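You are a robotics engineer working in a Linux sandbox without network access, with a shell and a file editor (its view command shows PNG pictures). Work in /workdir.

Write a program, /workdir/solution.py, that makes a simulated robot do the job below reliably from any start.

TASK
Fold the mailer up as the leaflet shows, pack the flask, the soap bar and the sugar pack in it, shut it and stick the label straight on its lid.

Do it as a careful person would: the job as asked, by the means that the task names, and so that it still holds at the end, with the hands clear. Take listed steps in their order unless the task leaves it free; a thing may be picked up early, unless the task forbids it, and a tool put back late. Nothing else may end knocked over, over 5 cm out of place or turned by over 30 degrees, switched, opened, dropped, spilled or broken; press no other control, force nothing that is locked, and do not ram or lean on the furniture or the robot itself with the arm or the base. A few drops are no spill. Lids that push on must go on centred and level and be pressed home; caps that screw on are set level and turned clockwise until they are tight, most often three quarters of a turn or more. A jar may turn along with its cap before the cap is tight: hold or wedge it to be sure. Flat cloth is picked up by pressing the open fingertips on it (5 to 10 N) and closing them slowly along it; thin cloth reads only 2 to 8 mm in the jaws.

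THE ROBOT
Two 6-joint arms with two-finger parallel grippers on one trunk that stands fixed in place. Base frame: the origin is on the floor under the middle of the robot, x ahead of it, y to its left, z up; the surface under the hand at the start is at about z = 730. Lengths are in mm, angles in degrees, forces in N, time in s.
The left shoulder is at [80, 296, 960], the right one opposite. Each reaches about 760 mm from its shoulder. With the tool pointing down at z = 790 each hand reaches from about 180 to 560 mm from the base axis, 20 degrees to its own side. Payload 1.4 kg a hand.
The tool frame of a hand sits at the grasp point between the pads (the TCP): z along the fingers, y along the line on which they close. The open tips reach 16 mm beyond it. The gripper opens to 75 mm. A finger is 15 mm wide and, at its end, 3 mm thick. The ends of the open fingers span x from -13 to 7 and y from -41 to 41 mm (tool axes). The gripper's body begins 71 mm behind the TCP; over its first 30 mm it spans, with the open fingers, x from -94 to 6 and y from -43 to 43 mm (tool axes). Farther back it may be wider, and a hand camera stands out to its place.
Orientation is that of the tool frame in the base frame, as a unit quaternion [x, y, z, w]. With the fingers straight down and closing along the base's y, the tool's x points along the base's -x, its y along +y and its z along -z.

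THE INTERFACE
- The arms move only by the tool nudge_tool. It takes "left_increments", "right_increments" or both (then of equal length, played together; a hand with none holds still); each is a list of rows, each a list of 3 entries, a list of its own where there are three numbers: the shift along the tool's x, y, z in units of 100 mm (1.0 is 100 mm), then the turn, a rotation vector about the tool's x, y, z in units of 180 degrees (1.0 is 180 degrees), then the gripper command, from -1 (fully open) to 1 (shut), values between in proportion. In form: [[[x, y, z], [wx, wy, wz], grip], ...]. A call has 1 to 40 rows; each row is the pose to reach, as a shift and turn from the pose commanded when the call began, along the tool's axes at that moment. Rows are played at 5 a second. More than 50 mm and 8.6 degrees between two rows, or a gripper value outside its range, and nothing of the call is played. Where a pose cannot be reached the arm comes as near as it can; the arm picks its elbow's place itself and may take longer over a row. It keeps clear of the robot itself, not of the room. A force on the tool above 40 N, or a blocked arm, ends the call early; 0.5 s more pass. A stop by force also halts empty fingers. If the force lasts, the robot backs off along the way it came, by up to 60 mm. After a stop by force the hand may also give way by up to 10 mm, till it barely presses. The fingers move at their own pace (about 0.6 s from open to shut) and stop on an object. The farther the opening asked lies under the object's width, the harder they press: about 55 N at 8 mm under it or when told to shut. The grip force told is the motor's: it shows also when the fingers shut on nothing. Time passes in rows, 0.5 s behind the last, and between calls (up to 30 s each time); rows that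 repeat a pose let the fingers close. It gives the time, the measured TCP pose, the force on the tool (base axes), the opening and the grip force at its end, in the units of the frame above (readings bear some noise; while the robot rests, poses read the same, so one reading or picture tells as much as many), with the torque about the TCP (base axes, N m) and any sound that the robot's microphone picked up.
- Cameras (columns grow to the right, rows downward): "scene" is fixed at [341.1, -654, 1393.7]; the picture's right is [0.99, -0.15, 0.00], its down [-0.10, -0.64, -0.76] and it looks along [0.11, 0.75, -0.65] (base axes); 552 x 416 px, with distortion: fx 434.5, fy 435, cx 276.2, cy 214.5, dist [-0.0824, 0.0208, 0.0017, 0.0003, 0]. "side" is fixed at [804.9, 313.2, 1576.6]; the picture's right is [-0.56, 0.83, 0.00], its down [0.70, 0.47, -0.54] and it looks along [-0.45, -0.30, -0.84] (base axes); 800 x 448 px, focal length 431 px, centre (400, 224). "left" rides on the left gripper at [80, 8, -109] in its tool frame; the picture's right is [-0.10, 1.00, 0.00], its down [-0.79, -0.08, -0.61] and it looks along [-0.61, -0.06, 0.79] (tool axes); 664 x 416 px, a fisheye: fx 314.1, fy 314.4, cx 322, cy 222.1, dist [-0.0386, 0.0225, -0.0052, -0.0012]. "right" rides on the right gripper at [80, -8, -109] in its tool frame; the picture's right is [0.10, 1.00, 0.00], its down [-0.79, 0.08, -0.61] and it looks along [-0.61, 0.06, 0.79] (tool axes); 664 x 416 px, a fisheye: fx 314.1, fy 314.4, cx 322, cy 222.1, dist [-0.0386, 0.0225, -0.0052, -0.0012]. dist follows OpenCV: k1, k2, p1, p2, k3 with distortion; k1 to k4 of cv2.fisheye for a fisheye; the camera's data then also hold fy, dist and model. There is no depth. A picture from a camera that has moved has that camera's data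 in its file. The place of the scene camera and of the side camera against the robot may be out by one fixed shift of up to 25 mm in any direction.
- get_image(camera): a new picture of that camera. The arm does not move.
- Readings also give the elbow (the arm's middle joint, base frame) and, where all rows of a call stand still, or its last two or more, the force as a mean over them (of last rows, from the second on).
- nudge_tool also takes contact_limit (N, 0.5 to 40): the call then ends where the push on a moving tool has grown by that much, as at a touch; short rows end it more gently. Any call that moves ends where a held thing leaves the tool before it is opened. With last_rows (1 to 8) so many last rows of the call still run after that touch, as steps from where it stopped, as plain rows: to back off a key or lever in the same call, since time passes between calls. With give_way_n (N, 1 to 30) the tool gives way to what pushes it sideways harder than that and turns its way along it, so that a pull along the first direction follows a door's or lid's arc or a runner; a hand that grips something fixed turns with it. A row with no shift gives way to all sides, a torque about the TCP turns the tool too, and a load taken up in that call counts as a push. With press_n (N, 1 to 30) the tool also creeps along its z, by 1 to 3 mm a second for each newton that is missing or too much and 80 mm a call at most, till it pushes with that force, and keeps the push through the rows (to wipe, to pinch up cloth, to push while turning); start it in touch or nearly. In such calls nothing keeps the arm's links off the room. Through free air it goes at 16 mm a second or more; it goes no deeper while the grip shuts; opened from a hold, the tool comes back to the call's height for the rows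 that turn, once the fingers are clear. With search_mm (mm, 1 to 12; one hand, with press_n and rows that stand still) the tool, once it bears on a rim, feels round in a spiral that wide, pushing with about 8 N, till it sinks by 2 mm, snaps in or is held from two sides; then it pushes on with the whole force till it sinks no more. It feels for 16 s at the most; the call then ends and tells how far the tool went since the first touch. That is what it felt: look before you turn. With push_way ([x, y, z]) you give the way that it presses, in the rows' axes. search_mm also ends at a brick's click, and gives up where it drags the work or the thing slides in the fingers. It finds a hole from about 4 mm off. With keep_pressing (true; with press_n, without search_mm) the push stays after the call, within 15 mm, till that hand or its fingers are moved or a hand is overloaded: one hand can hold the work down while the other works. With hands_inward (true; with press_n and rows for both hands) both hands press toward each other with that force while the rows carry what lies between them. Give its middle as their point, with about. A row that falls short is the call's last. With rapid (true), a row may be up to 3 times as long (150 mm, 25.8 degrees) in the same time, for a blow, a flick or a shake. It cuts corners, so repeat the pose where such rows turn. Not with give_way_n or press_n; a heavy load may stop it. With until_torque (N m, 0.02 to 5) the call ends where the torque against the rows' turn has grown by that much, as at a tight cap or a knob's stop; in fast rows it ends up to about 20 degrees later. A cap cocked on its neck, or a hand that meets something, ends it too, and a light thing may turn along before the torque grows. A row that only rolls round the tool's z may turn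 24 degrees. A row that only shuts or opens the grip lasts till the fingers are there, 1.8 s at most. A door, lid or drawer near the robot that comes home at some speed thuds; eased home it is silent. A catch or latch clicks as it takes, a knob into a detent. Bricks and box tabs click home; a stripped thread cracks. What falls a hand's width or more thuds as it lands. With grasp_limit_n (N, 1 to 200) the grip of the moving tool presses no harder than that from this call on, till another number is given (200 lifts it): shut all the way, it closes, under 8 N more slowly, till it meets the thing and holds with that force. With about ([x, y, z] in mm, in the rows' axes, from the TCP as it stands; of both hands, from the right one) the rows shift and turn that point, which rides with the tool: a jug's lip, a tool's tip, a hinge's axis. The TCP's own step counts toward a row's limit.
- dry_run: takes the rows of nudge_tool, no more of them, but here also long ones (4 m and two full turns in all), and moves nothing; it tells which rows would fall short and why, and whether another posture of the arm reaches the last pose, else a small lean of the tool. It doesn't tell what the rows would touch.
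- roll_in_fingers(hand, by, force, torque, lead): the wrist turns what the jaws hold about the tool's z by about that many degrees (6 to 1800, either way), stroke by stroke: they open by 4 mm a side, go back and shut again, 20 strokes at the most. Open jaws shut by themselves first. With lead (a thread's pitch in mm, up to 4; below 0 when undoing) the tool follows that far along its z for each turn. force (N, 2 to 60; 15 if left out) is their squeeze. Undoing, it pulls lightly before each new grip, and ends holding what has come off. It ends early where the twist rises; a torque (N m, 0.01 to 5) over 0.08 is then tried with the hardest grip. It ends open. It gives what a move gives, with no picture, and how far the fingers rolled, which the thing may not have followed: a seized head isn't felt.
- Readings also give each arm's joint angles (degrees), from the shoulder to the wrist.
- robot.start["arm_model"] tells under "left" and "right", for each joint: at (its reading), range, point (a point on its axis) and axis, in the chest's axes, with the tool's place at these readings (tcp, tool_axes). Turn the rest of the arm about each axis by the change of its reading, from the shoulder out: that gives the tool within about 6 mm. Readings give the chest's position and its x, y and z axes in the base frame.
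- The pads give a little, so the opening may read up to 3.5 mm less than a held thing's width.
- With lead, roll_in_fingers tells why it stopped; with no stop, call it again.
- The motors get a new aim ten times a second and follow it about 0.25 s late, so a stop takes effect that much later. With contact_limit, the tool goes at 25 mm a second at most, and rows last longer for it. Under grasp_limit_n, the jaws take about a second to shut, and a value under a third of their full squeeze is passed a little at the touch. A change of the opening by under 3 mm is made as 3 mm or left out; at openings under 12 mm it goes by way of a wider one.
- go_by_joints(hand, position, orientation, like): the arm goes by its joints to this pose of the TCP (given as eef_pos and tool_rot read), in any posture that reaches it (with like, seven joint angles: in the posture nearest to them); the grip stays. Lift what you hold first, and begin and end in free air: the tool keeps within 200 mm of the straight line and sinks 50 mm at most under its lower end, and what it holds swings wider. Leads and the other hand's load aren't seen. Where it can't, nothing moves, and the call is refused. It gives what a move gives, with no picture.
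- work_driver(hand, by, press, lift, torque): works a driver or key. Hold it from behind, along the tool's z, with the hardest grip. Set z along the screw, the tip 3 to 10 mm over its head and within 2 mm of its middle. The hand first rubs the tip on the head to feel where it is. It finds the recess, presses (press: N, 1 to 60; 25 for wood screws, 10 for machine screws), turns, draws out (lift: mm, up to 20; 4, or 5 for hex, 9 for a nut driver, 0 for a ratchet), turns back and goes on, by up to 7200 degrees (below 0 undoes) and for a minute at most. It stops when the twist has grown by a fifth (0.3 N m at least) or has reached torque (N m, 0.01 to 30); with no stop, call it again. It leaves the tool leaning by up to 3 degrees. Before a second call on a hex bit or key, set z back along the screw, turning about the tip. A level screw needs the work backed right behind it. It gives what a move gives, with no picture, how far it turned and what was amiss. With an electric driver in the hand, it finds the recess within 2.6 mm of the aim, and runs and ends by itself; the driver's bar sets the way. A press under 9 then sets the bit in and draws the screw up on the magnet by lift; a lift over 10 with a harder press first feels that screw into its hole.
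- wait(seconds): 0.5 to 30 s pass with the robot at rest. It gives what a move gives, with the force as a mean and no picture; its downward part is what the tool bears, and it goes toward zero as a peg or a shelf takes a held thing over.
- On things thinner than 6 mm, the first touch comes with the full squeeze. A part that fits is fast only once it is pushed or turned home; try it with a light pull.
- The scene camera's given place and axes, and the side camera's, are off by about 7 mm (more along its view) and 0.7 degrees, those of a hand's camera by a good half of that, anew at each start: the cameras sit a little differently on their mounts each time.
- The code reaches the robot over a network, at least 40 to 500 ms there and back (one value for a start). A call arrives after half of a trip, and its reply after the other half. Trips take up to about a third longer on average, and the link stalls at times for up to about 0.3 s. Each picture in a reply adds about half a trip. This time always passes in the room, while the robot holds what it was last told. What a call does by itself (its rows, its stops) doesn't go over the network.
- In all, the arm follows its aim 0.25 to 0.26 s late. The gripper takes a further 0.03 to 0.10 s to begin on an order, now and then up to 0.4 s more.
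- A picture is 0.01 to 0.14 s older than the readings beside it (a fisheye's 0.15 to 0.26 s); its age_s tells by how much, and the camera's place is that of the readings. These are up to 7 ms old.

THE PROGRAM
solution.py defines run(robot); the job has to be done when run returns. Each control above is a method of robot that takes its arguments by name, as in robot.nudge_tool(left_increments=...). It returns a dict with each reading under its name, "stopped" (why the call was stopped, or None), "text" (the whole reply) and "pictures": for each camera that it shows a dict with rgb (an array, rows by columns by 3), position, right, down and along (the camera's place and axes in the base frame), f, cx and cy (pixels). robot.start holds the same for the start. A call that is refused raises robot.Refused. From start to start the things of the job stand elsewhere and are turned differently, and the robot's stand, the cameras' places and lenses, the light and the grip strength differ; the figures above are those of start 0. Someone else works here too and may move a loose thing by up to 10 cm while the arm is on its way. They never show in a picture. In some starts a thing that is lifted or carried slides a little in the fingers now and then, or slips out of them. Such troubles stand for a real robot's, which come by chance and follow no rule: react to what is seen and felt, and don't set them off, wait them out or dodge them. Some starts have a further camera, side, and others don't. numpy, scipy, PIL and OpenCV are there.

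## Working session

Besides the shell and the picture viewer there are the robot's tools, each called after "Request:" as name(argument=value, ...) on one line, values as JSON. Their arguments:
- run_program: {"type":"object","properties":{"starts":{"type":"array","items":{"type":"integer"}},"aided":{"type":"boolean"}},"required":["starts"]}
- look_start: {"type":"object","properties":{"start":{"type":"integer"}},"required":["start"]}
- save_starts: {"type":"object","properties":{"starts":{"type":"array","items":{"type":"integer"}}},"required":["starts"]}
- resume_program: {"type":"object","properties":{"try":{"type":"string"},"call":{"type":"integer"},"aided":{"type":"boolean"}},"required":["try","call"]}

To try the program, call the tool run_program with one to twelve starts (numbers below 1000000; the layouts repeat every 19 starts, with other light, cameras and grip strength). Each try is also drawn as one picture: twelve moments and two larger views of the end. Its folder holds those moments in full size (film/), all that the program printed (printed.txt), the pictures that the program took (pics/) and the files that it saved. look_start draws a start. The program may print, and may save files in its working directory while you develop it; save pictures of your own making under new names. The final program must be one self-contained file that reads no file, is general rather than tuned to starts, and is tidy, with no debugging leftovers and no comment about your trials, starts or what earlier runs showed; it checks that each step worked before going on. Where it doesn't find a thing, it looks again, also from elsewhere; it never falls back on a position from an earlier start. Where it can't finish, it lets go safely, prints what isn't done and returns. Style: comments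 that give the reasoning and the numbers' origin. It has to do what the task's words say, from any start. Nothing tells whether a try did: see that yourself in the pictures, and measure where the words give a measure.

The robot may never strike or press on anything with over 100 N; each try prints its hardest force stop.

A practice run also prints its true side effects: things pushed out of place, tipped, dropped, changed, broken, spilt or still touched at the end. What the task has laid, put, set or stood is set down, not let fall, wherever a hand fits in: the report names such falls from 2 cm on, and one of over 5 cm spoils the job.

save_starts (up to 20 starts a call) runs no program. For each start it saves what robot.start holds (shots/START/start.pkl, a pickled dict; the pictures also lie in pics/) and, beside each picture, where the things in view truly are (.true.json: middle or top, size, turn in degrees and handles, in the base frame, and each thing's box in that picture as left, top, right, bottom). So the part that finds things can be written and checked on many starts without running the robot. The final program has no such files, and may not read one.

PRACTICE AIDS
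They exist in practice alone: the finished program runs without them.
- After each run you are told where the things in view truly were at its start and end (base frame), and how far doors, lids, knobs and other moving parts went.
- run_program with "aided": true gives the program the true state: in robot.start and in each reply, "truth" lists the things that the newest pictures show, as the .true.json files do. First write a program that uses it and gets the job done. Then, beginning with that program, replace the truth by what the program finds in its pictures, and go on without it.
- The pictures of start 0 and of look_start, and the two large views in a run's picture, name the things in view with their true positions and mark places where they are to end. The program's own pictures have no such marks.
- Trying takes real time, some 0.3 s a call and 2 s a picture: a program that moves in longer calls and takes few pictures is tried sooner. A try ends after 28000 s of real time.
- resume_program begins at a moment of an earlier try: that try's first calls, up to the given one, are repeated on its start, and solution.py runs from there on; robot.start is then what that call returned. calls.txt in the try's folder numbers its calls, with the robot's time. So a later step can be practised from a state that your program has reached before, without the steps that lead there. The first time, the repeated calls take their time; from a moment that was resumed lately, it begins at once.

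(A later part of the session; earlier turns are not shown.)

```bash
cd /workdir && cat src/pack.py
```

```text
# ---------------------------------------------------------------- goods and label

def nearer(T):
    """The hand on the side of this pose."""
    return HANDS[int(T[1, 3] < 0)]


def near(A, B, length, angle):
    return bool(np.all(np.less(gap(A, B), (length, angle))))


class Packer(Folder):
    """The steps that find and move things."""
    margin = 22         # mm between the card and the items on the table
    held = None         # the thing that is being carried, the hand and its grip

    # Poses of the left hand (the right one's mirror them) from which it looks over the table: x, y, height, pitch.
    # The second set is for what the first has not shown.
    OVERVIEWS = (((290, 330, 215, -12), (430, 300, 220, 5)), ((330, 180, 240, 0), (340, 450, 230, -5), (480, 400, 200, 15)))

    def survey(self, names):
        """Find these things, wherever they are on the table."""
        x, y = self.tracker.M[:2, 3]
        pictures = [self.picture('scene')]
        for views in self.OVERVIEWS:
            for hand, s in zip(HANDS, (1, -1)):
                for ahead, aside, height, pitch in views:
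                    T = pose([ahead, s * aside + y / 2, TABLE + height], upright(180, pitch))
                    if self.rate(hand, [(T, 75)], cards=[self.card()]) > 0:
                        self.travel(hand, T, 75)
                        pictures.append(self.picture(hand))
                self.park(hand)
            found = {name: find_anywhere(pictures, name, [(x + 130, y + 330), (x + 130, y - 330)]) for name in names}
            self.things.update({name: Block(T, BOUNDS[name]) for name, (score, T) in found.items() if score > 0.6})
            names = [name for name, (score, _) in found.items() if score <= 0.6]
            if not names:
                return
        raise Failure(f'the {names[0]} is not to be seen')

    def find_leaflet(self):
        """The leaflet stands close behind the blank and leans back by 35 degrees. If neither hand sees it there, it is not in the way."""
        guess = pose(self.tracker.M[:3, 3] + [370, 0, 0], rot('z', -90))
        for hand in (nearer(guess), other(nearer(guess))):
            picture = self.peer(hand, guess[:3, 3], slants=(50, 58))
            score, T = match(picture, LEAFLET_FOOT, guess, 160, 3, np.arange(-30, 30.1, 2))
            self.park(hand)
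            if score > 0.3:
                self.things['leaflet'] = Block(T @ pose(R=rot('x', 55)), ((-250, 0, -150), (250, 325, 0)))
                return

    def peer(self, hand, point, height=210, slants=(10, 30, 45)):
        """A picture of this point from so far above."""
        def place(slant, bearing):
            eye = point + height * (UP + np.tan(np.radians(slant)) * rot('z', bearing)[:, 0])
            # Pitched so, the camera sees the point between the fingertips and the picture's edge.
            return pose(eye, upright(bearing, slant - 20)) @ pose([-80, 0, 109])

        def rating(*option):
            T = place(*option)
            return min(self.rate(hand, [(T, 75)]), self.spare(self.posture(hand, T, 75), card=card) / 15)

        card = self.card()
        option = self.choose([(slant, bearing) for slant in slants for bearing in (180, 140, 220, 100, 260)], rating, 'a view')
        self.park(other(hand))
        self.travel(hand, place(*option), 75)
        return self.picture(hand)

    def locate(self, name):
        """Have a close look at a thing, which may have been moved by 100 mm. Glare can hide it from one view,
        so each look is from elsewhere; after two in vain the whole table is searched."""
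        for k, slants in enumerate(((10, 30, 45), (35, 45), (20, 30, 45), (45, 35), (0, 20, 40))):
            thing = self.things[name]
            picture = self.peer(nearer(thing.T), thing.T[:3, 3], slants=slants)
            score, T = find(picture, LOOKS[name], thing.T, 130)
            if score > (0.35 if near(T, thing.T, 12, 8) else 0.55):
                moved, thing.T = gap(thing.T, T)[0], square_up(picture, T) if name == 'label' else T
                if moved < 30:
                    return
            elif k % 2:
                self.survey([name])
        raise Failure(f'the {name} cannot be made out')

    def verify(self, hand, name):
        """Make sure that a thing is still there, now that the hand has come to it."""
        thing = self.things[name]
        score, T = match(self.picture(hand), LOOKS[name], thing.T, 30, 2, np.arange(-16, 16.1, 4))
        self.check(score > 0.25 and near(T, thing.T, 14, 10), f'the {name} is no longer where it was')

    # ------------------------------------------------------------ sliding

    def slide(self, name, goal):
        """Press two fingertips on an item and draw it to the goal. They hold twice as well as the table (friction 0.7 against 0.35)."""
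        def place(bearing, pitch, t):
            return between(T, goal, t) @ pose([-3, 0, 0], upright(bearing, pitch)) @ pose([-5 * np.sign(pitch), 0, -16])

        def rating(hand, *touch):
            keys = [(place(*touch, t), opening, TIP) for t in (0, 1)] + [(pose(50 * UP) @ place(*touch, 0), opening)]
            return self.rate(hand, keys, cards=[card] * 3, but=[name])

        T, card, opening, force = self.things[name].T, self.card(), 24, 6
        hand, *touch = self.choose([(hand, bearing, pitch) for pitch in (0, 25, 45, -20) for hand in (nearer(T), other(nearer(T)))
                                    for bearing in range(-90, 270, 45)], rating, f'the {name}')
        self.park(other(hand))
        self.travel(hand, pose(50 * UP) @ place(*touch, 0), opening)
        self.verify(hand, name)
        self.creep(hand, place(*touch, 0), 36 * UP)
        self.go(hand, place(*touch, 0), push=-force * UP)
        way = unit(place(*touch, 1)[:3, 3] - place(*touch, 0)[:3, 3])
        self.go(hand, *[place(*touch, t) for t in (0.25, 0.5, 0.75, 1)], speed=8, push=force * (0.3 * way - UP))
        self.go(hand, place(*touch, 1))
        self.go(hand, pose(70 * UP) @ place(*touch, 1))

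    def sweep(self, site):
        """The mailer's poses on its way to the site: straight, or round a corner if the feeder is in the way."""
        M = self.tracker.M
        shift = site[:3, 3] - M[:3, 3]
        ways = [[between(A, B, t) for A, B in ((M, corner), (corner, site)) for t in (0.5, 1)]
                for corner in (between(M, site, 0.5), pose(shift * [0, 1, 0]) @ M, pose(shift) @ M, pose(-shift) @ site)]
        return self.best(ways, lambda *way: min(map(self.clearance, way[:-1])) / 4)[0]

    def shift(self, site):
        """Draw the mailer to the site by a panel that stands."""
        self.clear_way(self.sweep(site))
        if not near(self.tracker.M, site, 7, 2.5):
            hand = self.hold_front(HANDS, (30, 65), site) if self.tracker.angles['front'] > 70 else self.hold_ear(site)
            self.go(hand, *[M @ inv(self.tracker.M) @ self.here(hand) for M in self.sweep(site)], speed=8)
            self.tracker.put(site)
            self.let_go(hand)
            self.look(hand, 'scene', moved=8)

    def work_area(self, sites):
        """The card's points as the mailer passes these poses. While its sides are open, the hands need the whole flat blank's room."""
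        angles = self.tracker.angles if self.tracker.angles['left outer'] > 80 else {}
        return np.vstack([card_points(M, angles) for M in sites])

    def clear_way(self, sites):
        """Slide aside the items that lie where the mailer is to go."""
        area = self.work_area(sites)
        for name in ITEMS:
            for _ in range(3):
                if name in self.things and self.things[name].distance(area).min() < self.margin:
                    self.locate(name)
                    self.set_aside(name, area)

    def set_aside(self, name, area):
        """Slide an item, by the shortest free way, to a place off this area where it can be gripped."""
        thing, card, area = self.things[name], self.card(), cKDTree(area)
        others = [one for one in self.things.values() if one is not thing]

        def room(T):
            points = apply(T, thing.skin())
            return min(card.query(points, distance_upper_bound=60)[0].min(), *[one.distance(points).min() for one in others])

        def rating(goal):
            score = min(area.query(apply(goal, thing.skin()), distance_upper_bound=90)[0].min() - self.margin - 6, room(goal) - 15) / 15
            if score < 0 or min(room(between(thing.T, goal, t)) for t in np.linspace(0.1, 0.9, 9)) < min(room(thing.T) - 2, 8):
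                return -1
            return min(score, max(self.rate_grip(name, goal, card, *grip) for grip in self.GRIPS))

        y = thing.T[1, 3]
        goals = [pose(thing.T[:3, 3] + length * rot('z', heading)[:, 0], rot('z', turn) @ thing.T[:3, :3])
                 for length in range(30, 240, 25) for turn in (0, 35, -35) for heading in range(0, 360, 20)]
        # The table is sure to reach this far round the work.
        goal, = self.choose([(T,) for T in goals if 290 < T[0, 3] < 600 and 150 < T[1, 3] * np.sign(y) < max(abs(y), 360)],
                            rating, f'a free place for the {name}')
        self.slide(name, goal)
        thing.T = goal
        self.locate(name)

    # ------------------------------------------------------------ packing

    # Where each item goes in the box (X, Y), and how far it leans as it is set down: the fingers
    # thicken by 20 degrees towards the hand and would else meet the side walls.
    BERTHS = {'soap bar': (57, 10, -15), 'sugar pack': (-57, 10, 15), 'flask': (0, 5, 0)}
    # From which end the hand comes, and how far it is pitched to keep its body off the standing lid.
    GRIPS = ((1, 33), (-1, 33), (1, 40), (-1, 40))

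    @staticmethod
    def grip(way, pitch):
        """The hand's pose in an item's frame, with the jaws across its width."""
        return pose([0, 0, -9], upright(90 + 90 * way, pitch)) @ pose([0, 0, -11])

    def berth(self, name, way, pitch):
        (X, Y, lean), (_, half, height) = self.BERTHS[name], np.abs(BOUNDS[name][0])
        item = pose([X, Y, CARD + abs(sin(lean)) * half], rot('y', lean) @ rot('z', 90 * way)) @ pose(height * UP)
        return self.tracker.M @ item @ self.grip(way, pitch)

    def rate_grip(self, name, T, card, *grip):
        T = T @ self.grip(*grip)
        return min(self.rate(nearer(T), [(T, 70), (pose(60 * UP) @ T, 70)], cards=[card] * 2, but=[name]),
                   card.query(apply(T, both(ROUGH_FINGER, 70)), distance_upper_bound=30)[0].min() / 10 - 1)

    def rate_berth(self, hand, name, *grip):
        return self.rate(hand, [(self.berth(name, *grip), 50)], but=ITEMS)

    def take(self, name):
        """Pick an item up, after sliding it to a better place if need be."""
        card = self.card()
        self.locate(name)
        for _ in range(3):
            if max(self.rate_grip(name, self.things[name].T, card, *grip) for grip in self.GRIPS) < 0.15:
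                self.set_aside(name, self.work_area([self.tracker.M]))
        thing = self.things[name]
        hand = nearer(thing.T)
        grip = self.choose(self.GRIPS, lambda *grip: min(self.rate_grip(name, thing.T, card, *grip), self.rate_berth(hand, name, *grip)),
                           f'the {name}')
        arm, T = self.arms[hand], thing.T @ self.grip(*grip)
        self.travel(hand, pose(60 * UP) @ T, 70)
        self.verify(hand, name)
        self.creep(hand, T, 40 * UP)
        self.go(hand, T, opening=0, grasp_limit_n=10, hold=8)       # gentle enough for a light carton
        self.check(abs(arm.width - 2 * thing.high[1]) < 5, f'the {name} is not properly in the jaws')
        arm.load, self.held = apply(inv(self.grip(*grip)), thing.skin()), (name, hand, grip)
        self.go(hand, pose(50 * UP) @ T, speed=10)

    def unload(self):
        self.held = None
        for arm in self.arms.values():
            arm.load = np.zeros((0, 3))

    def put_back(self):
        """Set the item that is being carried down where it was taken."""
        name, hand, grip = self.held
        T = self.things[name].T @ self.grip(*grip)
        self.travel(hand, pose(50 * UP) @ T)
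        self.go(hand, T, speed=8)
        self.unload()
        self.let_go(hand, 70)

    def lies_in_box(self, hand, name):
        middle = self.tracker.M @ pose([0, 0, CARD - BOUNDS[name][0][2]])
        for slants in ((15, 25, 35), (30, 40)):
            score, T = find(self.peer(hand, middle[:3, 3], 240, slants), LOOKS[name], middle, 90, CARD_COLOUR)
            if score > 0.4 and np.all(np.abs(apply(inv(middle), T[:3, 3])[:2]) < (82, 42)):
                return True
        return False

    def pack(self, name):
        """Put an item into the box. One that has slipped out of the jaws may have landed there."""
        if self.held and self.arms[self.held[1]].width < 35:
            hand = self.held[1]
            self.unload()
        else:
            if not self.held:
                self.take(name)
            hand = self.held[1]
            self.set_in(*self.held)
        self.check(self.lies_in_box(hand, name), f'the {name} does not lie in the box')
        del self.things[name]

    def set_in(self, name, hand, grip):
        arm, X = self.arms[hand], self.BERTHS[name][0]

        def above(Y, share=1.0):
            return share * self.tracker.M[:3, :3] @ [-X / 3, Y, 85]

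        self.approach(hand, lambda: pose(above(-5)) @ self.berth(name, *grip))
        T = self.berth(name, *grip)
        self.creep(hand, T, above(-5, 0.6))
        self.check(arm.width > 35, f'the {name} has slipped out of the jaws')
        self.unload()
        self.go(hand, T, push=-2 * UP)
        T = pose(6 * self.tracker.M[:3, 1]) @ T
        self.go(hand, T, speed=3)
        self.go(hand, T, opening=arm.width + 7, hold=4)
        self.go(hand, pose(above(-25)) @ T, speed=12)
        self.look(hand, moved=4)

    # ------------------------------------------------------------ the label

    LABEL_SPOT = np.array([12, 1, 64.0])        # the leaflet has it a little right of the lid's middle
    # The camera's side, and the hand's lean to the front and pitch. The more it leans, the less the label is bent.
    LABEL_GRIPS = [(bearing, lean, pitch) for lean, pitch in ((50, 0), (42, 0), (50, -20), (35, 0), (42, -20), (50, -40), (35, -20), (40, -40))
                   for bearing in (0, 180)]

    @staticmethod
    def label_grip(bearing, lean, pitch):
        """The hand's pose in the label's frame, with the tips on the strip that stands out from the feeder."""
        return pose([0, -12, 0], rot('x', lean) @ upright(bearing, pitch)) @ pose(-TIP)

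    def laying_pose(self, grip, Y, Z, opening=0):
        """The lower fingertip this far from where it holds the laid label."""
        bearing, lean, pitch = grip
        return self.at(self.LABEL_SPOT + [0, Y - 12, Z], rot('x', min(lean, 45)) @ upright(bearing, pitch), [0, cos(bearing) * opening / 2, 16])

    def choose_label_grip(self):
        L, card = self.things['label'].T, self.card()

        def rating(*grip):
            T = L @ self.label_grip(*grip)
            keys = [(T, 20), (pose(-18 * L[:3, 1]) @ T, 20), (self.laying_pose(grip, -19, 3, 16), 16), (self.laying_pose(grip, 7, 70), 0)]
            return self.rate(nearer(L), keys, cards=[card] * 4, but=['label'])

        return self.choose(self.LABEL_GRIPS, rating, 'the label')

    def take_label(self):
        """Pinch the label's free edge and peel it off the feeder."""
        self.locate('label')
        L, grip = self.things['label'].T, self.choose_label_grip()
        hand, T, back = nearer(L), L @ self.label_grip(*grip), -18 * L[:3, 1]
        self.travel(hand, pose(back + 40 * UP) @ T, 20)
        self.verify(hand, 'label')
        self.creep(hand, pose(back) @ T, 30 * UP)
        self.go(hand, T, speed=5)
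        self.go(hand, T, opening=[0], speed=5, grasp_limit_n=200, hold=4)
        self.go(hand, pose(back + 35 * UP) @ T, speed=4)
        self.held = 'label', hand, grip
        self.go(hand, pose(95 * UP) @ T)

    def lay_label(self, hand, grip):
        """Let the far edge touch first and lower the label on to the lid; then draw the lower finger out from under it."""
        self.approach(hand, lambda: self.laying_pose(grip, 7, 70))
        self.creep(hand, self.laying_pose(grip, 7, 22), 30 * UP)
        self.go(hand, self.laying_pose(grip, 2, 12), self.laying_pose(grip, 0, 3), speed=4)
        self.unload()
        self.go(hand, self.laying_pose(grip, 0, 3, 16), opening=[16], speed=4, hold=4)
        self.go(hand, self.laying_pose(grip, -19, 3, 16), self.laying_pose(grip, -34, 30, 16), speed=4)

    def find_label(self, hand):
        """The label's pose on the lid."""
        for slants in ((10, 30, 45), (35, 45)):
            picture = self.peer(hand, apply(self.tracker.M, self.LABEL_SPOT), 190, slants)
            self.look(hand)
            score, T = find(picture, LOOKS['label'][1:], self.tracker.M @ pose(self.LABEL_SPOT), 60, CARD_COLOUR)
            if score > 0.5:
                return square_up(picture, T)
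        raise Failure('the label is not to be seen on the lid')

    def smooth_label(self, L):
        """Rub the label down from its middle to both ends, in three rows a fingertip wide."""
        def place(bearing, pitch, Y):
            return L @ pose([0, Y, 0], upright(bearing, pitch)) @ pose([-5 * np.sign(pitch), 0, -16])

        def rating(hand, *touch):
            return self.rate(hand, [(place(*touch, Y), 72, TIP) for Y in (-15, 15)] + [(pose(30 * UP) @ place(*touch, 15), 0)])

        hand, *touch = self.choose([(hand, bearing, pitch) for pitch in (0, 20, 40) for hand in (nearer(L), other(nearer(L)))
                                    for bearing in (-90, 90)], rating, 'the laid label')
        self.park(other(hand))
        for Y in (0, -15, 15):
            T = place(*touch, Y)
            self.travel(hand, pose(30 * UP) @ T, 0)
            self.creep(hand, T, 24 * UP)
            self.go(hand, T, push=-8 * UP)
            self.go(hand, T, opening=[72], push=-8 * UP, speed=8)
            self.go(hand, T)
            self.go(hand, pose(30 * UP) @ T)
```

```bash
cd /workdir && cat src/job.py
```

```text
# ---------------------------------------------------------------- the job

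class Job(Packer):
    """The stages of the job. Each first brings the mailer to a site, then does what is still to do, and checks it."""

    def lacks(self, crease, least):
        return self.tracker.angles[crease] < least

    def require(self, crease, least):
        self.check(not self.lacks(crease, least), f'the {crease} panel stands at {self.tracker.angles[crease]:.0f} degrees, not {least} or more')

    def find_things(self):
        self.survey(list(LOOKS))
        self.find_leaflet()
        self.locate('label')

    def raise_panel(self, site, name, least, peak):
        if self.lacks(name, least):
            self.shift(site)
            self.fold_flat(name, least, peak)

    def raise_first_ear(self):
        """Till an ear stands there is no hold to move the blank by, so the one comes first that lies better."""
        def ease(name):
            return self.best(self.prise_options(name), lambda *option: self.rate_prise(name, 178, card, *option))[1]

        self.clear_way([self.tracker.M])
        card = self.card()
        self.fold_flat(max([side + ' back ear' for side in HANDS], key=ease), 90, 178)

    def crease_end(self, site, side):
        self.shift(site)
        holder = self.hold_front([other(side)], [72])
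        for _ in range(2):
            if self.lacks(side + ' front ear', 85):
                self.fold_front_ear(side)
        self.require(side + ' front ear', 80)
        self.crease_side(side)
        self.let_go(holder)

    def fold_body(self, site):
        self.clear_way([site])
        # While the lid lies flat, the leaflet may keep the blank short of its site.
        self.shift(max((pose([-back, 0, 0]) @ site for back in range(0, 100, 5)), key=lambda M: min(self.clearance(M), 8)))
        self.park('left')
        self.raise_back('left', site)
        pitch = self.hold_back_ear('right')
        self.roll('left')
        for Y in (9, -16):      # both ears at once; then, if need be, the front one alone
            if self.clicks['left'] < 2:
                self.draw_down('right', Y, pitch)
                self.press_tabs('left')
        for opening in (26, 0):
            self.go('left', self.here('left'), opening=[opening], hold=5)
        self.go('left', self.here('left'), push=-10 * UP)
        self.let_go('right', 30, 90)
        self.tracker.loosen(3, {'front': 90, 'back': 86, 'right outer': 18})
        self.roll('right')
        self.press_tabs('right')
        for hand in HANDS:
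            self.let_go(hand, 30, 90)
            self.park(hand)
        self.look('scene', moved=6, changed={'front': 89, 'back': 88, 'lid': 0, 'left outer': 90, 'right outer': 90}, spread=2)

    def lock_sides(self):
        for side in HANDS:
            if self.clicks[side] < 2:
                self.park(other(side))
                self.press_home(side)
            self.check(self.clicks[side] >= 2, f'the tabs of the {side} side have not clicked home')

    def load(self, site, name):
        if name in self.things:
            self.shift(site)
            self.pack(name)

    def fold_flaps(self, site):
        self.shift(site)
        if self.lacks('tuck', 55) or self.lacks('right wing', 88):
            self.hold_lid('left')
            if self.lacks('tuck', 35):
                self.turn_tuck('right')
            if self.lacks('tuck', 55):
                self.fold_tuck('right')
            if self.lacks('right wing', 88):
                self.fold_wing('right')
            self.let_go('left', 35, 85)
        self.require('tuck', 55)
        self.require('right wing', 88)

    def fold_left_wing(self, site):
        if self.lacks('left wing', 88):
            self.shift(site)
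            self.hold_front(['right'], [45, 60])
            self.go('right', self.here('right'), push=-6 * UP)
            self.fold_wing('left')
            self.let_go('right')
        self.require('left wing', 88)

    def close(self, site):
        if self.lacks('lid', 85):
            self.shift(site)
            self.park('right')
            self.shut('left')
        self.require('lid', 85)
        self.choose_label_grip()        # the shut box cannot be shifted, so its site has to suit the label too

    def put_label_on(self):
        if not self.held:
            self.take_label()
        _, hand, grip = self.held
        self.lay_label(hand, grip)
        self.find_label(hand)

    def stick_label(self):
        hand = nearer(self.tracker.M)
        self.smooth_label(self.find_label(hand))
        askew = yaw(inv(self.find_label(hand)) @ self.tracker.M)
        self.check(abs(askew) < 10, f'the label lies {askew:.0f} degrees askew')

    # ------------------------------------------------------------ choosing the site

    def best_site(self, stage, *args):
        """The mailer's pose at which a stage has room, found by rehearsing it. Moving it or an item costs a little too."""
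        M, costs = self.tracker.M, {}

        def site(step):
            return pose(M[:3, 3] + [10 * step[0], 10 * step[1], 0], rot('z', yaw(M) + 3 * step[2]))

        def cost(step):
            if step not in costs:
                area = self.work_area([site(step)])
                items = sum(np.clip(1 - self.things[name].distance(area).min() / 35, 0, 0.3) for name in ITEMS if name in self.things)
                rehearsal = Rehearsal(self, min(costs.values(), default=np.inf))
                rehearsal.want = 0.4 * items + 0.1 * any(step) + 0.012 * np.linalg.norm(step) + (site(step)[1, 3] / 250) ** 4
                with contextlib.suppress(Failure):
                    getattr(rehearsal, stage)(site(step), *args)
                costs[step] = rehearsal.want
            return costs[step]

        # The arms work best square to the mailer, with its middle about 360 mm ahead.
        square = [tuple(np.rint([(x - M[0, 3]) / 10, -share * M[1, 3] / 10, wrap(-90 - yaw(M)) / 3]).astype(int))
                  for x in (360, 330, 300) for share in (0, 1)]
        best = min([*square, (0, 0, 0)], key=cost)
        ways = sorted(np.array(list(np.ndindex(3, 3, 3))) - 1, key=np.linalg.norm)
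        for size in (4, 2, 1):
            while True:
                # Steps along one axis come first; slanting ones only where much is still amiss.
                moves = [tuple(best + size * way) for way in ways if np.abs(way).sum() == 1 or cost(best) > 0.7]
                better = next((move for move in moves if cost(move) < cost(best)), None)
                if better is None:
                    break
                best = better
        return site(best)

    # ------------------------------------------------------------ from stage to stage

    def withdraw(self):
        """Let go of the card and take both hands away."""
        for hand, arm in self.arms.items():
            if arm.adrift:
                self.anchor(hand)
            if not len(arm.load) and self.spare(self.posture(hand), card=self.card()) < 0:
                with contextlib.suppress(Failure):
                    self.let_go(hand, min(arm.width + 28, 75), 80)
        for hand in HANDS:
            self.park(hand)

    def review(self):
        """After a mishap, look at the mailer from both sides, trusting no crease."""
        for hand in HANDS:
            self.peer(hand, self.tracker.M[:3, 3], 300, (30, 45))
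            self.look(hand, 'scene', moved=15, changed=self.tracker.angles if hand == HANDS[0] else None)

    def perform(self, stage, *args):
        if stage in AT_A_SITE:
            args = self.best_site(stage, *args), *args
        getattr(self, stage)(*args)

    def attempt(self, what, stage, *args):
        """Do a stage; after a failure get clear, look again and take it up anew. Tells whether it is done."""
        for again in range(4):
            self.margin = Job.margin + 10 * again
            try:
                if again:
                    self.withdraw()
                    if self.things:
                        self.review()
                self.perform(stage, *args)
                return True
            except (Failure, self.robot.Refused) as trouble:
                print(f'Trouble with {what}: {trouble}')
        return False


class Rehearsal(Job):
    """Goes through a stage on the model alone, and adds up how short of room its steps are."""

    def __init__(self, job, limit):
        self.arms, self.tracker, self.clicks = copy.deepcopy((job.arms, job.tracker, job.clicks))
        self.things = {name: thing for name, thing in job.things.items() if name not in ITEMS}
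        self.hands = {name: nearer(thing.T) for name, thing in job.things.items()}
        self.want, self.limit = 0, limit

    def note(self, score):
        self.want += max(0.55 - score, 0) ** 2
        if self.want > self.limit:
            raise Failure('a better site is known')

    def choose(self, options, rating, what):
        option, score = self.best(options, rating)
        self.note(score)
        return option

    def go(self, hand, *path, opening=None, push=None, point=TIP, **_):
        arm = self.arms[hand]
        arm.goal = arm.q = arm.solve(path[-1], 0)
        arm.told = arm.goal if push is None else arm.goal + arm.give(arm.goal, push, point)
        if opening is not None:
            arm.opening = np.ravel(opening)[-1]
        self.note(0.45 + min(self.spare(self.posture(hand), touching=True) / 15, arm.leeway(arm.goal) / 10))

    def travel(self, hand, T, opening=None):
        self.go(hand, T, opening=opening)

    def creep(self, hand, T, back):
        self.go(hand, T)

    def look(self, *names, changed=None, **_):
        self.tracker.loosen(0, changed or {})

    def check(self, condition, trouble):
        pass

    def dwell(self):
        pass

    def clear_way(self, sites):
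        pass

    def sweep(self, site):
        return [site]

    def shift(self, site):
        self.note(self.clearance(site) / 6 - 0.8)
        super().shift(site)
        self.tracker.put(site)

    def fold_flat(self, name, least, peak):
        for rest in (0, least - 12):
            self.look(changed={name: rest})
            self.prise(name, peak)

    def load(self, site, name):
        self.shift(site)
        self.choose(self.GRIPS, lambda *grip: self.rate_berth(self.hands[name], name, *grip), name)


STAGES = (('finding the mailer', 'find_mailer'),
          ('finding the goods and the label', 'find_things'),
          ('creasing a back ear', 'raise_first_ear'),
          *[(f'creasing the {side} back ear', 'raise_panel', side + ' back ear', 90, 178) for side in HANDS],
          *[(f'creasing the {side} inner wall', 'raise_panel', side + ' inner', 60, 118) for side in HANDS],
          ('raising the front wall', 'raise_panel', 'front', 74, 150),
          *[(f'creasing the {side} end', 'crease_end', side) for side in HANDS],
          ('rolling the sides over the ears', 'fold_body'),
          ('locking the sides', 'lock_sides'),
          *[(f'packing the {name}', 'load', name) for name in ITEMS],
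          ('folding the tuck flap and the right wing', 'fold_flaps'),
          ('folding the left wing', 'fold_left_wing'),
          ('shutting the lid', 'close'),
          ('laying the label on the lid', 'put_label_on'),
          ('rubbing the label down', 'stick_label'))
AT_A_SITE = ('raise_panel', 'crease_end', 'fold_body', 'load', 'fold_flaps', 'fold_left_wing', 'close')


def run(robot):
    job, stages = Job(robot), list(STAGES)
    while stages and job.attempt(*stages[0]):
        del stages[0]
    try:
        if job.held and job.held[0] in ITEMS:
            job.put_back()
        job.withdraw()
    except (Failure, robot.Refused) as trouble:
        print(f'The hands may not be clear: {trouble}')
    print('Not done: ' + '; '.join(what for what, *_ in stages) if stages else 'Done.')
```

```bash
cd /workdir && cat tools/lg.py; python3 tools/lg.py 81:0 415 578 | cut -c1-260
```

```text
"""compact view of a run's log: only what changed from line to line"""
import sys,re,glob
from where import folder
f=folder(sys.argv[1])+'/log.txt'; last={}; m0=None; lo=int(sys.argv[2]) if len(sys.argv)>2 else 0; hi=int(sys.argv[3]) if len(sys.argv)>3 else 9999
for l in open(f):
    l=l.rstrip(); n=re.match(r'\[(\d+)\]',l)
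    m=re.search(r' M\[(.*?)\] (\S+) t(\S+)(.*)',l)
    if m:
        M='M'+','.join(str(round(float(x))) for x in m[1].split(','))+f' {float(m[2]):.0f}'+(f' t{m[3]}' if m[3]!='0' else ''); out=[M] if M!=m0 else []; m0=M
        for k,v in re.findall(r'(\w+)=(\S+)',m[4]):
            if abs(float(v)-last.get(k,0))>=1.5: out.append(f'{k}={float(v):.0f}'); last[k]=float(v)
        l=l[:m.start()]+' '+' '.join(out)
    l=re.sub(r'\[([-\d. ]+)\]',lambda x:'['+' '.join(f'{float(v):.0f}' for v in x[1].split())+']',l); l=re.sub(r'(\[[-\d ]+\])\1',r'\1',l).replace('np.float64','')
    if not n or lo<=int(n[1])<=hi: print(l[:200])
[415] DONE 9 crease_end 5s
[415] front wall left 65 34 1
[418] look l 247   fw=80
[428] right back ear -5 86 0.0
[436] look s 318  ba~51 rbe~86 WRONG ri20/29 M412,3,731 -94 bw=51 rbe=87 riw=29 row=19
[436] left back ear 36 90 0.1
[447] look s 253  ba~87 lbe~90 WRONG ri21/29 li19/24 M410,1,733 -96 t1 bw=87 lbe=90 liw=24 low=27
[447] right back ear 30 0.3
[449] look r 123  WRONG ri24/29 li19/24 M410,1,733 -97 t1 lfe=100
[457] left side 30 -5 0.9
[459] look l 100  WRONG rfe96/88 ri24/29 li19/24 M408,1,731 -97 rbe=89 rfe=88 row=16
[468] ODD ['stopped in row 7 (left hand): the held thing left the tool; the comman']
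[496] right side 30 -5 1
[500] look r 128  WRONG rfe96/87 ri24/29 rbe85/90 lt80/63 li99/116 M402,4,731 -95 bw=82 fw=91 lfe=90 liw=116 low=90 lwt=63
[500] RESCUE lt
[500] RESCUE li
[515] ODD ['right hand out of reach, approached as far as the arm can: row 4 (row ']
[515] Trouble with rolling the sides over the ears: the right hand was stopped (out of reach)
[519] ODD ['heard: click, click']
[529] look ls 164  fr~90 ba~81 li~-0 tu~-0 WRONG ro83/90 fr75/88 lt64/50 li124/65 M400,4,731 -96 fw=88 liw=65 riw=99 rwt=80
[529] RESCUE li
[534] look rs 362  WRONG ro84/90 rt89/80 fr76/88 lt62/50 
[534] front wall left 30 34 1
[537] look l 128 off[2 -6 -1] WRONG ro84/90 rt89/80 fr80/88 lt62/50 bw=86 lbe=87 low=52 lwt=50
[546] look ls 137  WRONG ro83/90 rt90/80 fr81/88 lt62/50 M441,-39,731 -101
[547] right back ear 5 86 -0.1
[547] Trouble with rolling the sides over the ears: the right hand cannot reach that far (joints [51 67 150 -122 147 8])
[551] look ls 256 off[-4 -5 -1] fr~81 ba~91 li~-4 tu~1 WRONG rt94/80 
[556] look rs 429  WRONG rt98/80 row=90
[556] RESCUE rt
[556] front wall left 30 34 1
[559] look l 130  WRONG ri92/99 
[568] look ls 170  WRONG ri91/99 M452,-32,731 -104
[569] right back ear 5 86 -0.1
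[569] Trouble with rolling the sides over the ears: the right hand cannot reach that far (joints [51 57 150 -104 148 15])
[573] look ls 269  fr~86 ba~87 li~-2 tu~1 WRONG ri91/99 lfe84/90 tu-5/-0 
[578] look rs 422  WRONG rt86/80 ri91/99 lfe84/90 
[578] right back ear 5 86 -0.1
[578] Trouble with rolling the sides over the ears: the right hand cannot reach that far (joints [52 59 150 -108 148 14])
[578] GIVEN UP 10
[578] MARK end
```

```bash
cd /workdir && for n in 3 4 12; do echo == $n; a=$(grep "DONE 9" runs/081_start$n/log.txt | sed 's/\[\([0-9]*\)\].*/\1/'); python3 tools/lg.py 81:$n $a $((a+135)) | cut -c1-200; done
```

```text
== 3
[389] DONE 9 crease_end 5s
[389] front wall left 65 34 1
[392] look l 267   M365,1,732 -91 fw=78
[402] right back ear 5 90 0.1
[410] look s 71  ba~51 rbe~90  M368,-47,731 -90 bw=50 rbe=91
[410] left back ear 36 90 0.0
[412] look l 149  WRONG li18/23 M369,-47,731 -90 low=33
[421] look s 255 off[-3 0 0] ba~87 lbe~90 WRONG li19/25 M403,-54,733 -95 t1 bw=87 fw=77 lbe=91 lfe=102 liw=25 low=30 row=29
[421] right back ear 30 0.1
[431] left side 30 -5 0.8
[433] look l 105  WRONG ro30/13 li19/25 rfe97/88 M403,-54,732 -95 lwt=45 rbe=89 rfe=88 row=13
[433] RESCUE ro
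[442] ODD ['stopped in row 7 (left hand): the held thing left the tool; the comman']
[443] ODD ['stopped in row 2 (left hand): the held thing left the tool; the comman']
[446] ODD ['stopped in row 1 (left hand): the held thing left the tool; the comman']
[474] right side 30 -5 0.9
[478] look r 124  WRONG lt80/68 li99/112 rfe97/90 M400,-51,731 -95 bw=82 fw=91 lfe=90 liw=112 low=90 lwt=68
[504] look s 45 off[9 -1 -1] fr~89 ba~88 li~0 lo~90 WRONG rt80/75 ri99/104 lt80/48 li99/66 M399,-51,731 -95 fw=88 liw=66 lwt=48 rfe=90 riw=104 row=90 rwt=75
[504] RESCUE li
[504] RESCUE lt
[504] DONE 10 fold_body 54s
[504] left ridge 180 8 1
[506] look l 60 off[1 0 -0] WRONG rt80/75 ri99/104 lo90/52 lbe=87 low=52
[506] RESCUE lo
[513] ODD ['heard: click, click']
[516] right ridge 0 8 1
[518] look r 75  WRONG lbe89/96 lfe90/99 bw=86 liw=69 riw=99 rwt=80
== 4
[413] DONE 9 crease_end 6s
[416] find suga 0.86 [3 -0 -1]
[416] ee place for the sugar pack [570 240] 1
[416] sugar pack left 45 25 0.8
[416] Trouble with rolling the sides over the ears: the left hand cannot reach that far (joints [12 88 -4 87 64 -57])
[421] look ls 738  fr~79 ba~-0 li~0 tu~-0 WRONG fr71/78 fw=78
[426] look rs 520   
[426] front wall left 65 34 1
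[439] right back ear -5 86 0.0
[447] look s 61  ba~51 rbe~86 WRONG ri26/41 rt44/49 ro35/20 M442,-96,731 -88 bw=51 rbe=85 riw=41 row=20 rwt=49
[447] RESCUE ro
[447] RESCUE ri
[447] left back ear 36 90 0.0
[449] look l 147  WRONG rt44/49 M443,-96,731 -88
[458] look s 243  ba~87 lbe~90 WRONG ri41/36 ro20/25 M453,-99,732 -92 bw=88 lbe=93 low=32 riw=36 row=25 rwt=46
[458] right back ear 30 0.2
[460] look r 126 off[-5 -2 -0] WRONG fr71/77 
[468] left side 30 -5 0.9
[470] look l 104  WRONG fr71/77 rbe83/89 rfe99/89 M453,-99,731 -92 rbe=89 rfe=89 row=22
[478] ODD ['stopped in row 9 (left hand): the held thing left the tool; the comman']
[481] ODD ['stopped in row 6 (left hand): the held thing left the tool; the comman']
[509] right side 30 -5 1
[513] look r 143  WRONG li99/114 lt80/66 rbe83/90 rfe99/90 M450,-99,731 -92 bw=82 fw=91 lbe=90 lfe=90 liw=114 low=90 lwt=66
[513] RESCUE li
[539] look s 101 off[36 -156 0] fr~89 ba~88 li~0 lo~90 WRONG li114/64 lt80/44 lo90/52 ri99/54 fr66/78 rt80/45 ro90/52 ba12/50 M357,-144,777 -97 t50 bw=50 fw=78 rbe=87 riw=54 row=52
[539] RESCUE ba
[539] RESCUE ro
[539] RESCUE rt
[539] RESCUE ri
[539] DONE 10 fold_body 118s
[539] Trouble with locking the sides: no hand can get at the left ridge
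[543] look ls 215 off[87 -33 -0] fr~66 ba~50 li~-0 tu~-0 WRONG li29/63 lo-1/50 lbe28/89 ri64/54 fr53/78 rt53/45 ro45/52 rbe44/87 rw-10/0 ba-31/50 lw73/-1 li13/0 tu26/-0 liw=63 low=50 lwt=44
[543] RESCUE rbe
[543] RESCUE fr
[543] RESCUE lo
[543] RESCUE li
[548] look rs 61 off[84 -22 -21] WRONG lbe29/89 ri65/54 rt52/45 ro45/52 rw-10/0 ba-32/50 lw73/-1 li15/0 tu26/-0 
== 12
[409] DONE 9 crease_end 6s
[409] front wall left 65 34 1
[412] look l 262   fw=80
[422] right back ear -5 90 0.1
[430] look s 315  ba~51 rbe~90  M363,-8,731 -93 bw=52 rbe=92 row=32
[430] left back ear 41 90 0.2
[441] look s 195  ba~87 lbe~90  M391,-10,732 -97 bw=86 lbe=91 low=28
[441] right back ear 30 0.1
[451] left side 30 -5 0.8
[453] look l 102  WRONG rfe97/91 ro29/23 M391,-10,731 -97 rfe=91 row=23
[462] ODD ['stopped in row 6 (left hand): the held thing left the tool; the comman']
[490] right side 30 -5 0.8
[494] look r 133  WRONG rfe97/89 M389,-9,731 -97 bw=83 fw=89 lfe=90 liw=104 low=90 lwt=77
[509] ODD ['right hand out of reach, approached as far as the arm can: row 3 (row ']
[509] Trouble with rolling the sides over the ears: the right hand was stopped (out of reach)
[523] look ls 417  fr~90 ba~81 li~-0 tu~-0 WRONG rfe84/90 lt73/78 rt86/78 tu12/-0 M388,-10,731 -97 liw=102 riw=101 row=90 rwt=78
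[528] look rs 418  WRONG li95/102 rfe83/90 lt67/78 rt88/78 tu14/-0 
[528] RESCUE tu
[528] front wall left 30 34 1
[531] look l 161  WRONG li95/102 rfe84/90 lt66/78 rt89/78 
[540] look ls 334  WRONG li94/101 rfe83/90 lt63/78 rt89/78 M432,-49,731 -99 fw=83
[540] RESCUE lt
[541] right back ear 0 86 -0.2
[541] Trouble with rolling the sides over the ears: the right hand cannot reach that far (joints [49 62 154 -114 147 9])
```

```bash
cd /workdir && sed -n 455,525p runs/081_start0/calls.txt | awk '{printf "%s | ", $0} NR%4==0{print ""}'; ls -la runs/06[1-3]* runs/080_start0 | grep -v mark_ | head -50; ls start0/pics shots | head -30
```

```text
455 1268.3 s nudge_tool | 456 1270.2 s nudge_tool | 457 1272.2 s nudge_tool | 458 1279.6 s nudge_tool | 
459 1279.7 s get_image | 460 1282.2 s nudge_tool | 461 1285.2 s nudge_tool | 462 1287.4 s nudge_tool | 
463 1289.0 s nudge_tool | 464 1290.9 s nudge_tool | 465 1292.5 s nudge_tool | 466 1294.6 s nudge_tool | 
467 1297.0 s nudge_tool | 468 1299.5 s nudge_tool | 469 1300.5 s nudge_tool | 470 1301.4 s nudge_tool | 
471 1303.2 s nudge_tool | 472 1305.7 s nudge_tool | 473 1307.5 s nudge_tool | 474 1310.0 s nudge_tool | 
475 1312.8 s nudge_tool | 476 1315.4 s nudge_tool | 477 1317.9 s nudge_tool | 478 1320.3 s nudge_tool | 
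479 1322.8 s nudge_tool | 480 1325.2 s nudge_tool | 481 1327.2 s nudge_tool | 482 1329.3 s nudge_tool | 
483 1332.3 s nudge_tool | 484 1335.3 s nudge_tool | 485 1338.0 s nudge_tool | 486 1340.4 s nudge_tool | 
487 1342.9 s nudge_tool | 488 1345.3 s nudge_tool | 489 1347.8 s nudge_tool | 490 1349.8 s nudge_tool | 
491 1351.6 s nudge_tool | 492 1353.7 s nudge_tool | 493 1355.5 s nudge_tool | 494 1357.5 s nudge_tool | 
495 1359.4 s nudge_tool | 496 1361.4 s nudge_tool | 497 1362.3 s go_by_joints | 498 1363.4 s wait | 
499 1370.6 s nudge_tool | 500 1370.7 s get_image | 501 1373.2 s nudge_tool | 502 1376.4 s nudge_tool | 
503 1378.6 s nudge_tool | 504 1380.2 s nudge_tool | 505 1382.0 s nudge_tool | 506 1383.7 s nudge_tool | 
507 1385.7 s nudge_tool | 508 1388.3 s nudge_tool | 509 1390.3 s nudge_tool | 510 1392.7 s nudge_tool | 
511 1395.1 s nudge_tool | 512 1397.5 s nudge_tool | 513 1400.0 s nudge_tool | 514 1402.4 s nudge_tool | 
515 1404.0 s nudge_tool | 516 1404.8 s go_by_joints | 517 1405.9 s wait | 518 1407.8 s nudge_tool | 
519 1409.8 s nudge_tool | 520 1410.7 s go_by_joints | 521 1411.8 s wait | 522 1413.5 s nudge_tool | 
523 1415.3 s nudge_tool | 524 1419.3 s nudge_tool | 525 1423.8 s nudge_tool | runs/061_start12:
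total 4464
drwxr-xr-x   2 agent agent    4096 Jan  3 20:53 .
drwxr-xr-x 100 agent agent    4096 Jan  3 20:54 ..
-rw-r--r--   1 agent agent   10061 Jan  1  1970 calls.txt
-rw-r--r--   1 agent agent 1007452 Jan  1  1970 film.png
-rw-r--r--   1 agent agent 2898915 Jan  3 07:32 log.pkl
-rw-r--r--   1 agent agent    5172 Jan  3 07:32 log.txt
-rw-r--r--   1 agent agent       0 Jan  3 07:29 printed.txt
-rw-r--r--   1 agent agent  175328 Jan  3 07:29 solution.py

runs/062_start12:
total 8672
drwxr-xr-x   2 agent agent    4096 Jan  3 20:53 .
drwxr-xr-x 100 agent agent    4096 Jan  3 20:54 ..
-rw-r--r--   1 agent agent   11017 Jan  1  1970 calls.txt
-rw-r--r--   1 agent agent 1193201 Jan  1  1970 film.png
-rw-r--r--   1 agent agent 6781624 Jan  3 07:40 log.pkl
-rw-r--r--   1 agent agent   11808 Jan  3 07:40 log.txt
-rw-r--r--   1 agent agent       0 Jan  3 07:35 printed.txt
-rw-r--r--   1 agent agent  176477 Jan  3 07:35 solution.py

runs/063_start12:
total 6580
drwxr-xr-x   2 agent agent    4096 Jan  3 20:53 .
drwxr-xr-x 100 agent agent    4096 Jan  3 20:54 ..
-rw-r--r--   1 agent agent   11516 Jan  1  1970 calls.txt
-rw-r--r--   1 agent agent 1048187 Jan  1  1970 film.png
-rw-r--r--   1 agent agent 5368836 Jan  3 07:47 log.pkl
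-rw-r--r--   1 agent agent    2869 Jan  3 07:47 log.txt
-rw-r--r--   1 agent agent       0 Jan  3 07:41 printed.txt
-rw-r--r--   1 agent agent  179097 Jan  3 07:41 solution.py

runs/080_start0:
total 1816
drwxr-xr-x   2 agent agent    4096 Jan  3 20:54 .
drwxr-xr-x 100 agent agent    4096 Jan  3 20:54 ..
-rw-r--r--   1 agent agent    7867 Jan  1  1970 calls.txt
-rw-r--r--   1 agent agent 1412740 Jan  1  1970 film.png
-rw-r--r--   1 agent agent    2518 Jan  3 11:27 log.txt
-rw-r--r--   1 agent agent       0 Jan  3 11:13 printed.txt
-rw-r--r--   1 agent agent  116756 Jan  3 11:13 solution.py
shots:
0
1
10
11
12
13
14
15
16
17
18
2
3
4
5
6
7
8
9

start0/pics:
000_left.json
000_left.png
000_right.json
000_right.png
000_scene.json
000_scene.png
000_side.json
000_side.png
```

```bash
cd /workdir && cat src/model.py | head -100; cat tools/calls.py
```

```text
# ---------------------------------------------------------------- the mailer
# Mailer frame: origin under the middle of the floor panel, X to the right, Y to the back, Z up.
# Outlines are those of the flat blank in mm, measured in rectified close-up pictures.

CARD = 3.0


class Panel:
    """A rigid piece of the blank, hinged to its parent along a crease."""

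    def __init__(self, parent, at, out, outline):
        self.parent = parent
        self.out = np.array([*out, 0.0])                 # from the crease into the panel
        self.at = self.out * at + [0, 0, CARD / 2]       # a point on the crease
        self.axis = np.cross(self.out, [0, 0, 1.0])      # a positive turn raises the panel
        self.outline = np.array(outline, float)
        if cv2.contourArea(self.outline.astype(np.float32), True) < 0:
            self.outline = self.outline[::-1]


def make_panels():
    def across(half):
        return half + [(-x, y) for x, y in half[::-1]]

    def along(half):
        return half + [(x, -y) for x, y in half[::-1]]

    panels = {
        'floor': Panel(None, 0, (0, 1), across([(103.3, -59), (103.3, 59)])),
        'front': Panel('floor', 59, (0, -1), across([(100.7, -59), (100.7, -122), (11, -122), (7.7, -114.3), (1, -111.1)])),
        'back': Panel('floor', 59, (0, 1), across([(100.7, 59), (100.7, 122)])),
        'lid': Panel('back', 122, (0, 1), across([(93.2, 122), (93.2, 237.3)])),
        'tuck': Panel('lid', 237.3, (0, 1), across([(88.3, 237.3), (88.3, 274.8), (85.6, 284.7), (78.4, 292), (68.4, 294.6)])),
    }
    ear = [(100.7, 62.3), (151.3, 62.3), (155.3, 66.2), (155.3, 104.2), (130.4, 118), (100.7, 119.8)]
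    wing = [(93.2, 125), (99.2, 125.5), (111.1, 130.4), (129, 147.3), (146.6, 173.1), (146.6, 211.5), (93.2, 230.6)]
    for side, s in (('left', -1), ('right', 1)):
        for name, parent, at, outline in (
                ('front ear', 'front', 99.9, [(x, -y) for x, y in ear]),
                ('back ear', 'back', 99.9, ear),
                ('wing', 'lid', 92.1, wing),
                ('outer', 'floor', 103.3, along([(103.3, 60.5), (166.3, 60.5)])),
                ('top', side + ' outer', 166.3, along([(166.3, 56.5), (173.1, 56.4)])),
                ('inner', side + ' top', 173.1, along([(173.1, 56.4), (235, 53.4)]))):
            panels[side + ' ' + name] = Panel(parent, at, (s, 0), [(s * x, y) for x, y in outline])
    return panels


PANELS = make_panels()
CREASES = list(PANELS)[1:]
SLOTS = [[(sx * x, sy * y) for x, y in ((95, 18.6), (95, 43.4), (99.5, 43.4), (99.5, 18.6))]
         for sx in (-1, 1) for sy in (-1, 1)]


def panel_poses(M, angles):
    """Where each panel's flat outline has got to, for the mailer's pose and its crease angles."""
    poses = {'floor': M}
    for name in CREASES:
        p = PANELS[name]
        poses[name] = poses[p.parent] @ turn_about(p.at, p.axis, angles.get(name, 0.0))
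    return poses


def inside(polygon, pts):
    """Even-odd test of many points against one polygon."""
    x, y = pts[..., 0], pts[..., 1]
    result = np.zeros(x.shape, bool)
    for (x0, y0), (x1, y1) in zip(polygon, np.roll(polygon, -1, 0)):
        if y0 != y1:
            result ^= ((y0 > y) != (y1 > y)) & (x < x0 + (y - y0) * (x1 - x0) / (y1 - y0))
    return result


def make_edges(step=4.0):
    """Points along all panel borders: panel number, place, outward normal."""
    rows = []
    for k, (name, panel) in enumerate(PANELS.items()):
        loops = [panel.outline]
        if name == 'floor':
            loops += [Panel(None, 0, (0, 1), slot).outline[::-1] for slot in SLOTS]
        for loop in loops:
            for a, b in zip(loop, np.roll(loop, -1, 0)):
                length = np.linalg.norm(b - a)
                d = (b - a) / length
                if length > 4:
                    n = max(int(length / step), 1)
                    rows += [[k, *(a + (b - a) * (i + 0.5) / n), d[1], -d[0]] for i in range(n)]
    rows = np.array(rows)
    return rows[:, 0].astype(int), rows[:, 1:3], rows[:, 3:5]


def make_rim(outline, step=25):
    """Points round a panel, close enough together for the fisheye's bent lines."""
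    return np.vstack([np.linspace([*a, CARD / 2], [*b, CARD / 2], int(np.linalg.norm(b - a) / step) + 1, endpoint=False)
                      for a, b in zip(outline, np.roll(outline, -1, 0))])


EDGE_PANEL, EDGE_AT, EDGE_OUT = make_edges()
"""calls.py RUN lo hi: fingertips in the true mailer frame (gauge-corrected) and what changed, call by call"""
import sys,re; sys.path.insert(0,'/workdir/tools')
from lib import *
run,lo,hi=sys.argv[1],int(sys.argv[2]),int(sys.argv[3]); S=states(run); TT=truths(run); b=up(bot_from(run,'end')); n0=min(S); last={}; m0=None
def short(k): return ''.join(w[0] for w in k.split()) if ' ' in k else {'lid':'lid'}.get(k,k[:2])
ref=int(sys.argv[4]) if len(sys.argv)>4 else lo
set_state(b,S[ref][1]); G=b.tracker.M@inv(tpose(TT[ref-n0]['mailer']))
for n in range(lo,min(hi,max(S))+1):
    ang,ex,r,nm,kw=S[n]; m=TT[n-n0]['mailer']; s=''
    if nm=='nudge_tool':
        h='left' if 'left_increments' in kw else 'right'; a=b.arms[h]; set_state(b,ex); q=np.array(r[h+'_joint angles'])[a.USED]
        p=apply(inv(G@tpose(m))@a.true_pose(q,0),TIP); s=f"{h[0]} {p[0]:.0f},{p[1]:.0f},{p[2]:.0f} w{r[h+'_grip_width']:.0f}"
    M=(*m['centre'][:2],m['yaw'],m['tilt']); ch=[]
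    if m0 is None or np.abs(np.subtract(M,m0)).max()>1.5: ch.append('M%d,%d,%d'%M[:3]+(f' t{M[3]}' if M[3] else '')); m0=M
    for k,v in ang.items():
        if abs(v-last.get(k,0))>=2.5: ch.append(f'{short(k)}={v:.0f}'); last[k]=v
    odd=[l[:230] for l in r['text'].split('\n') if 'out of reach' in l or 'heard' in l]
    if ch or odd or (s and os.environ.get('ALL')): print(n,s,*ch,*odd)
```

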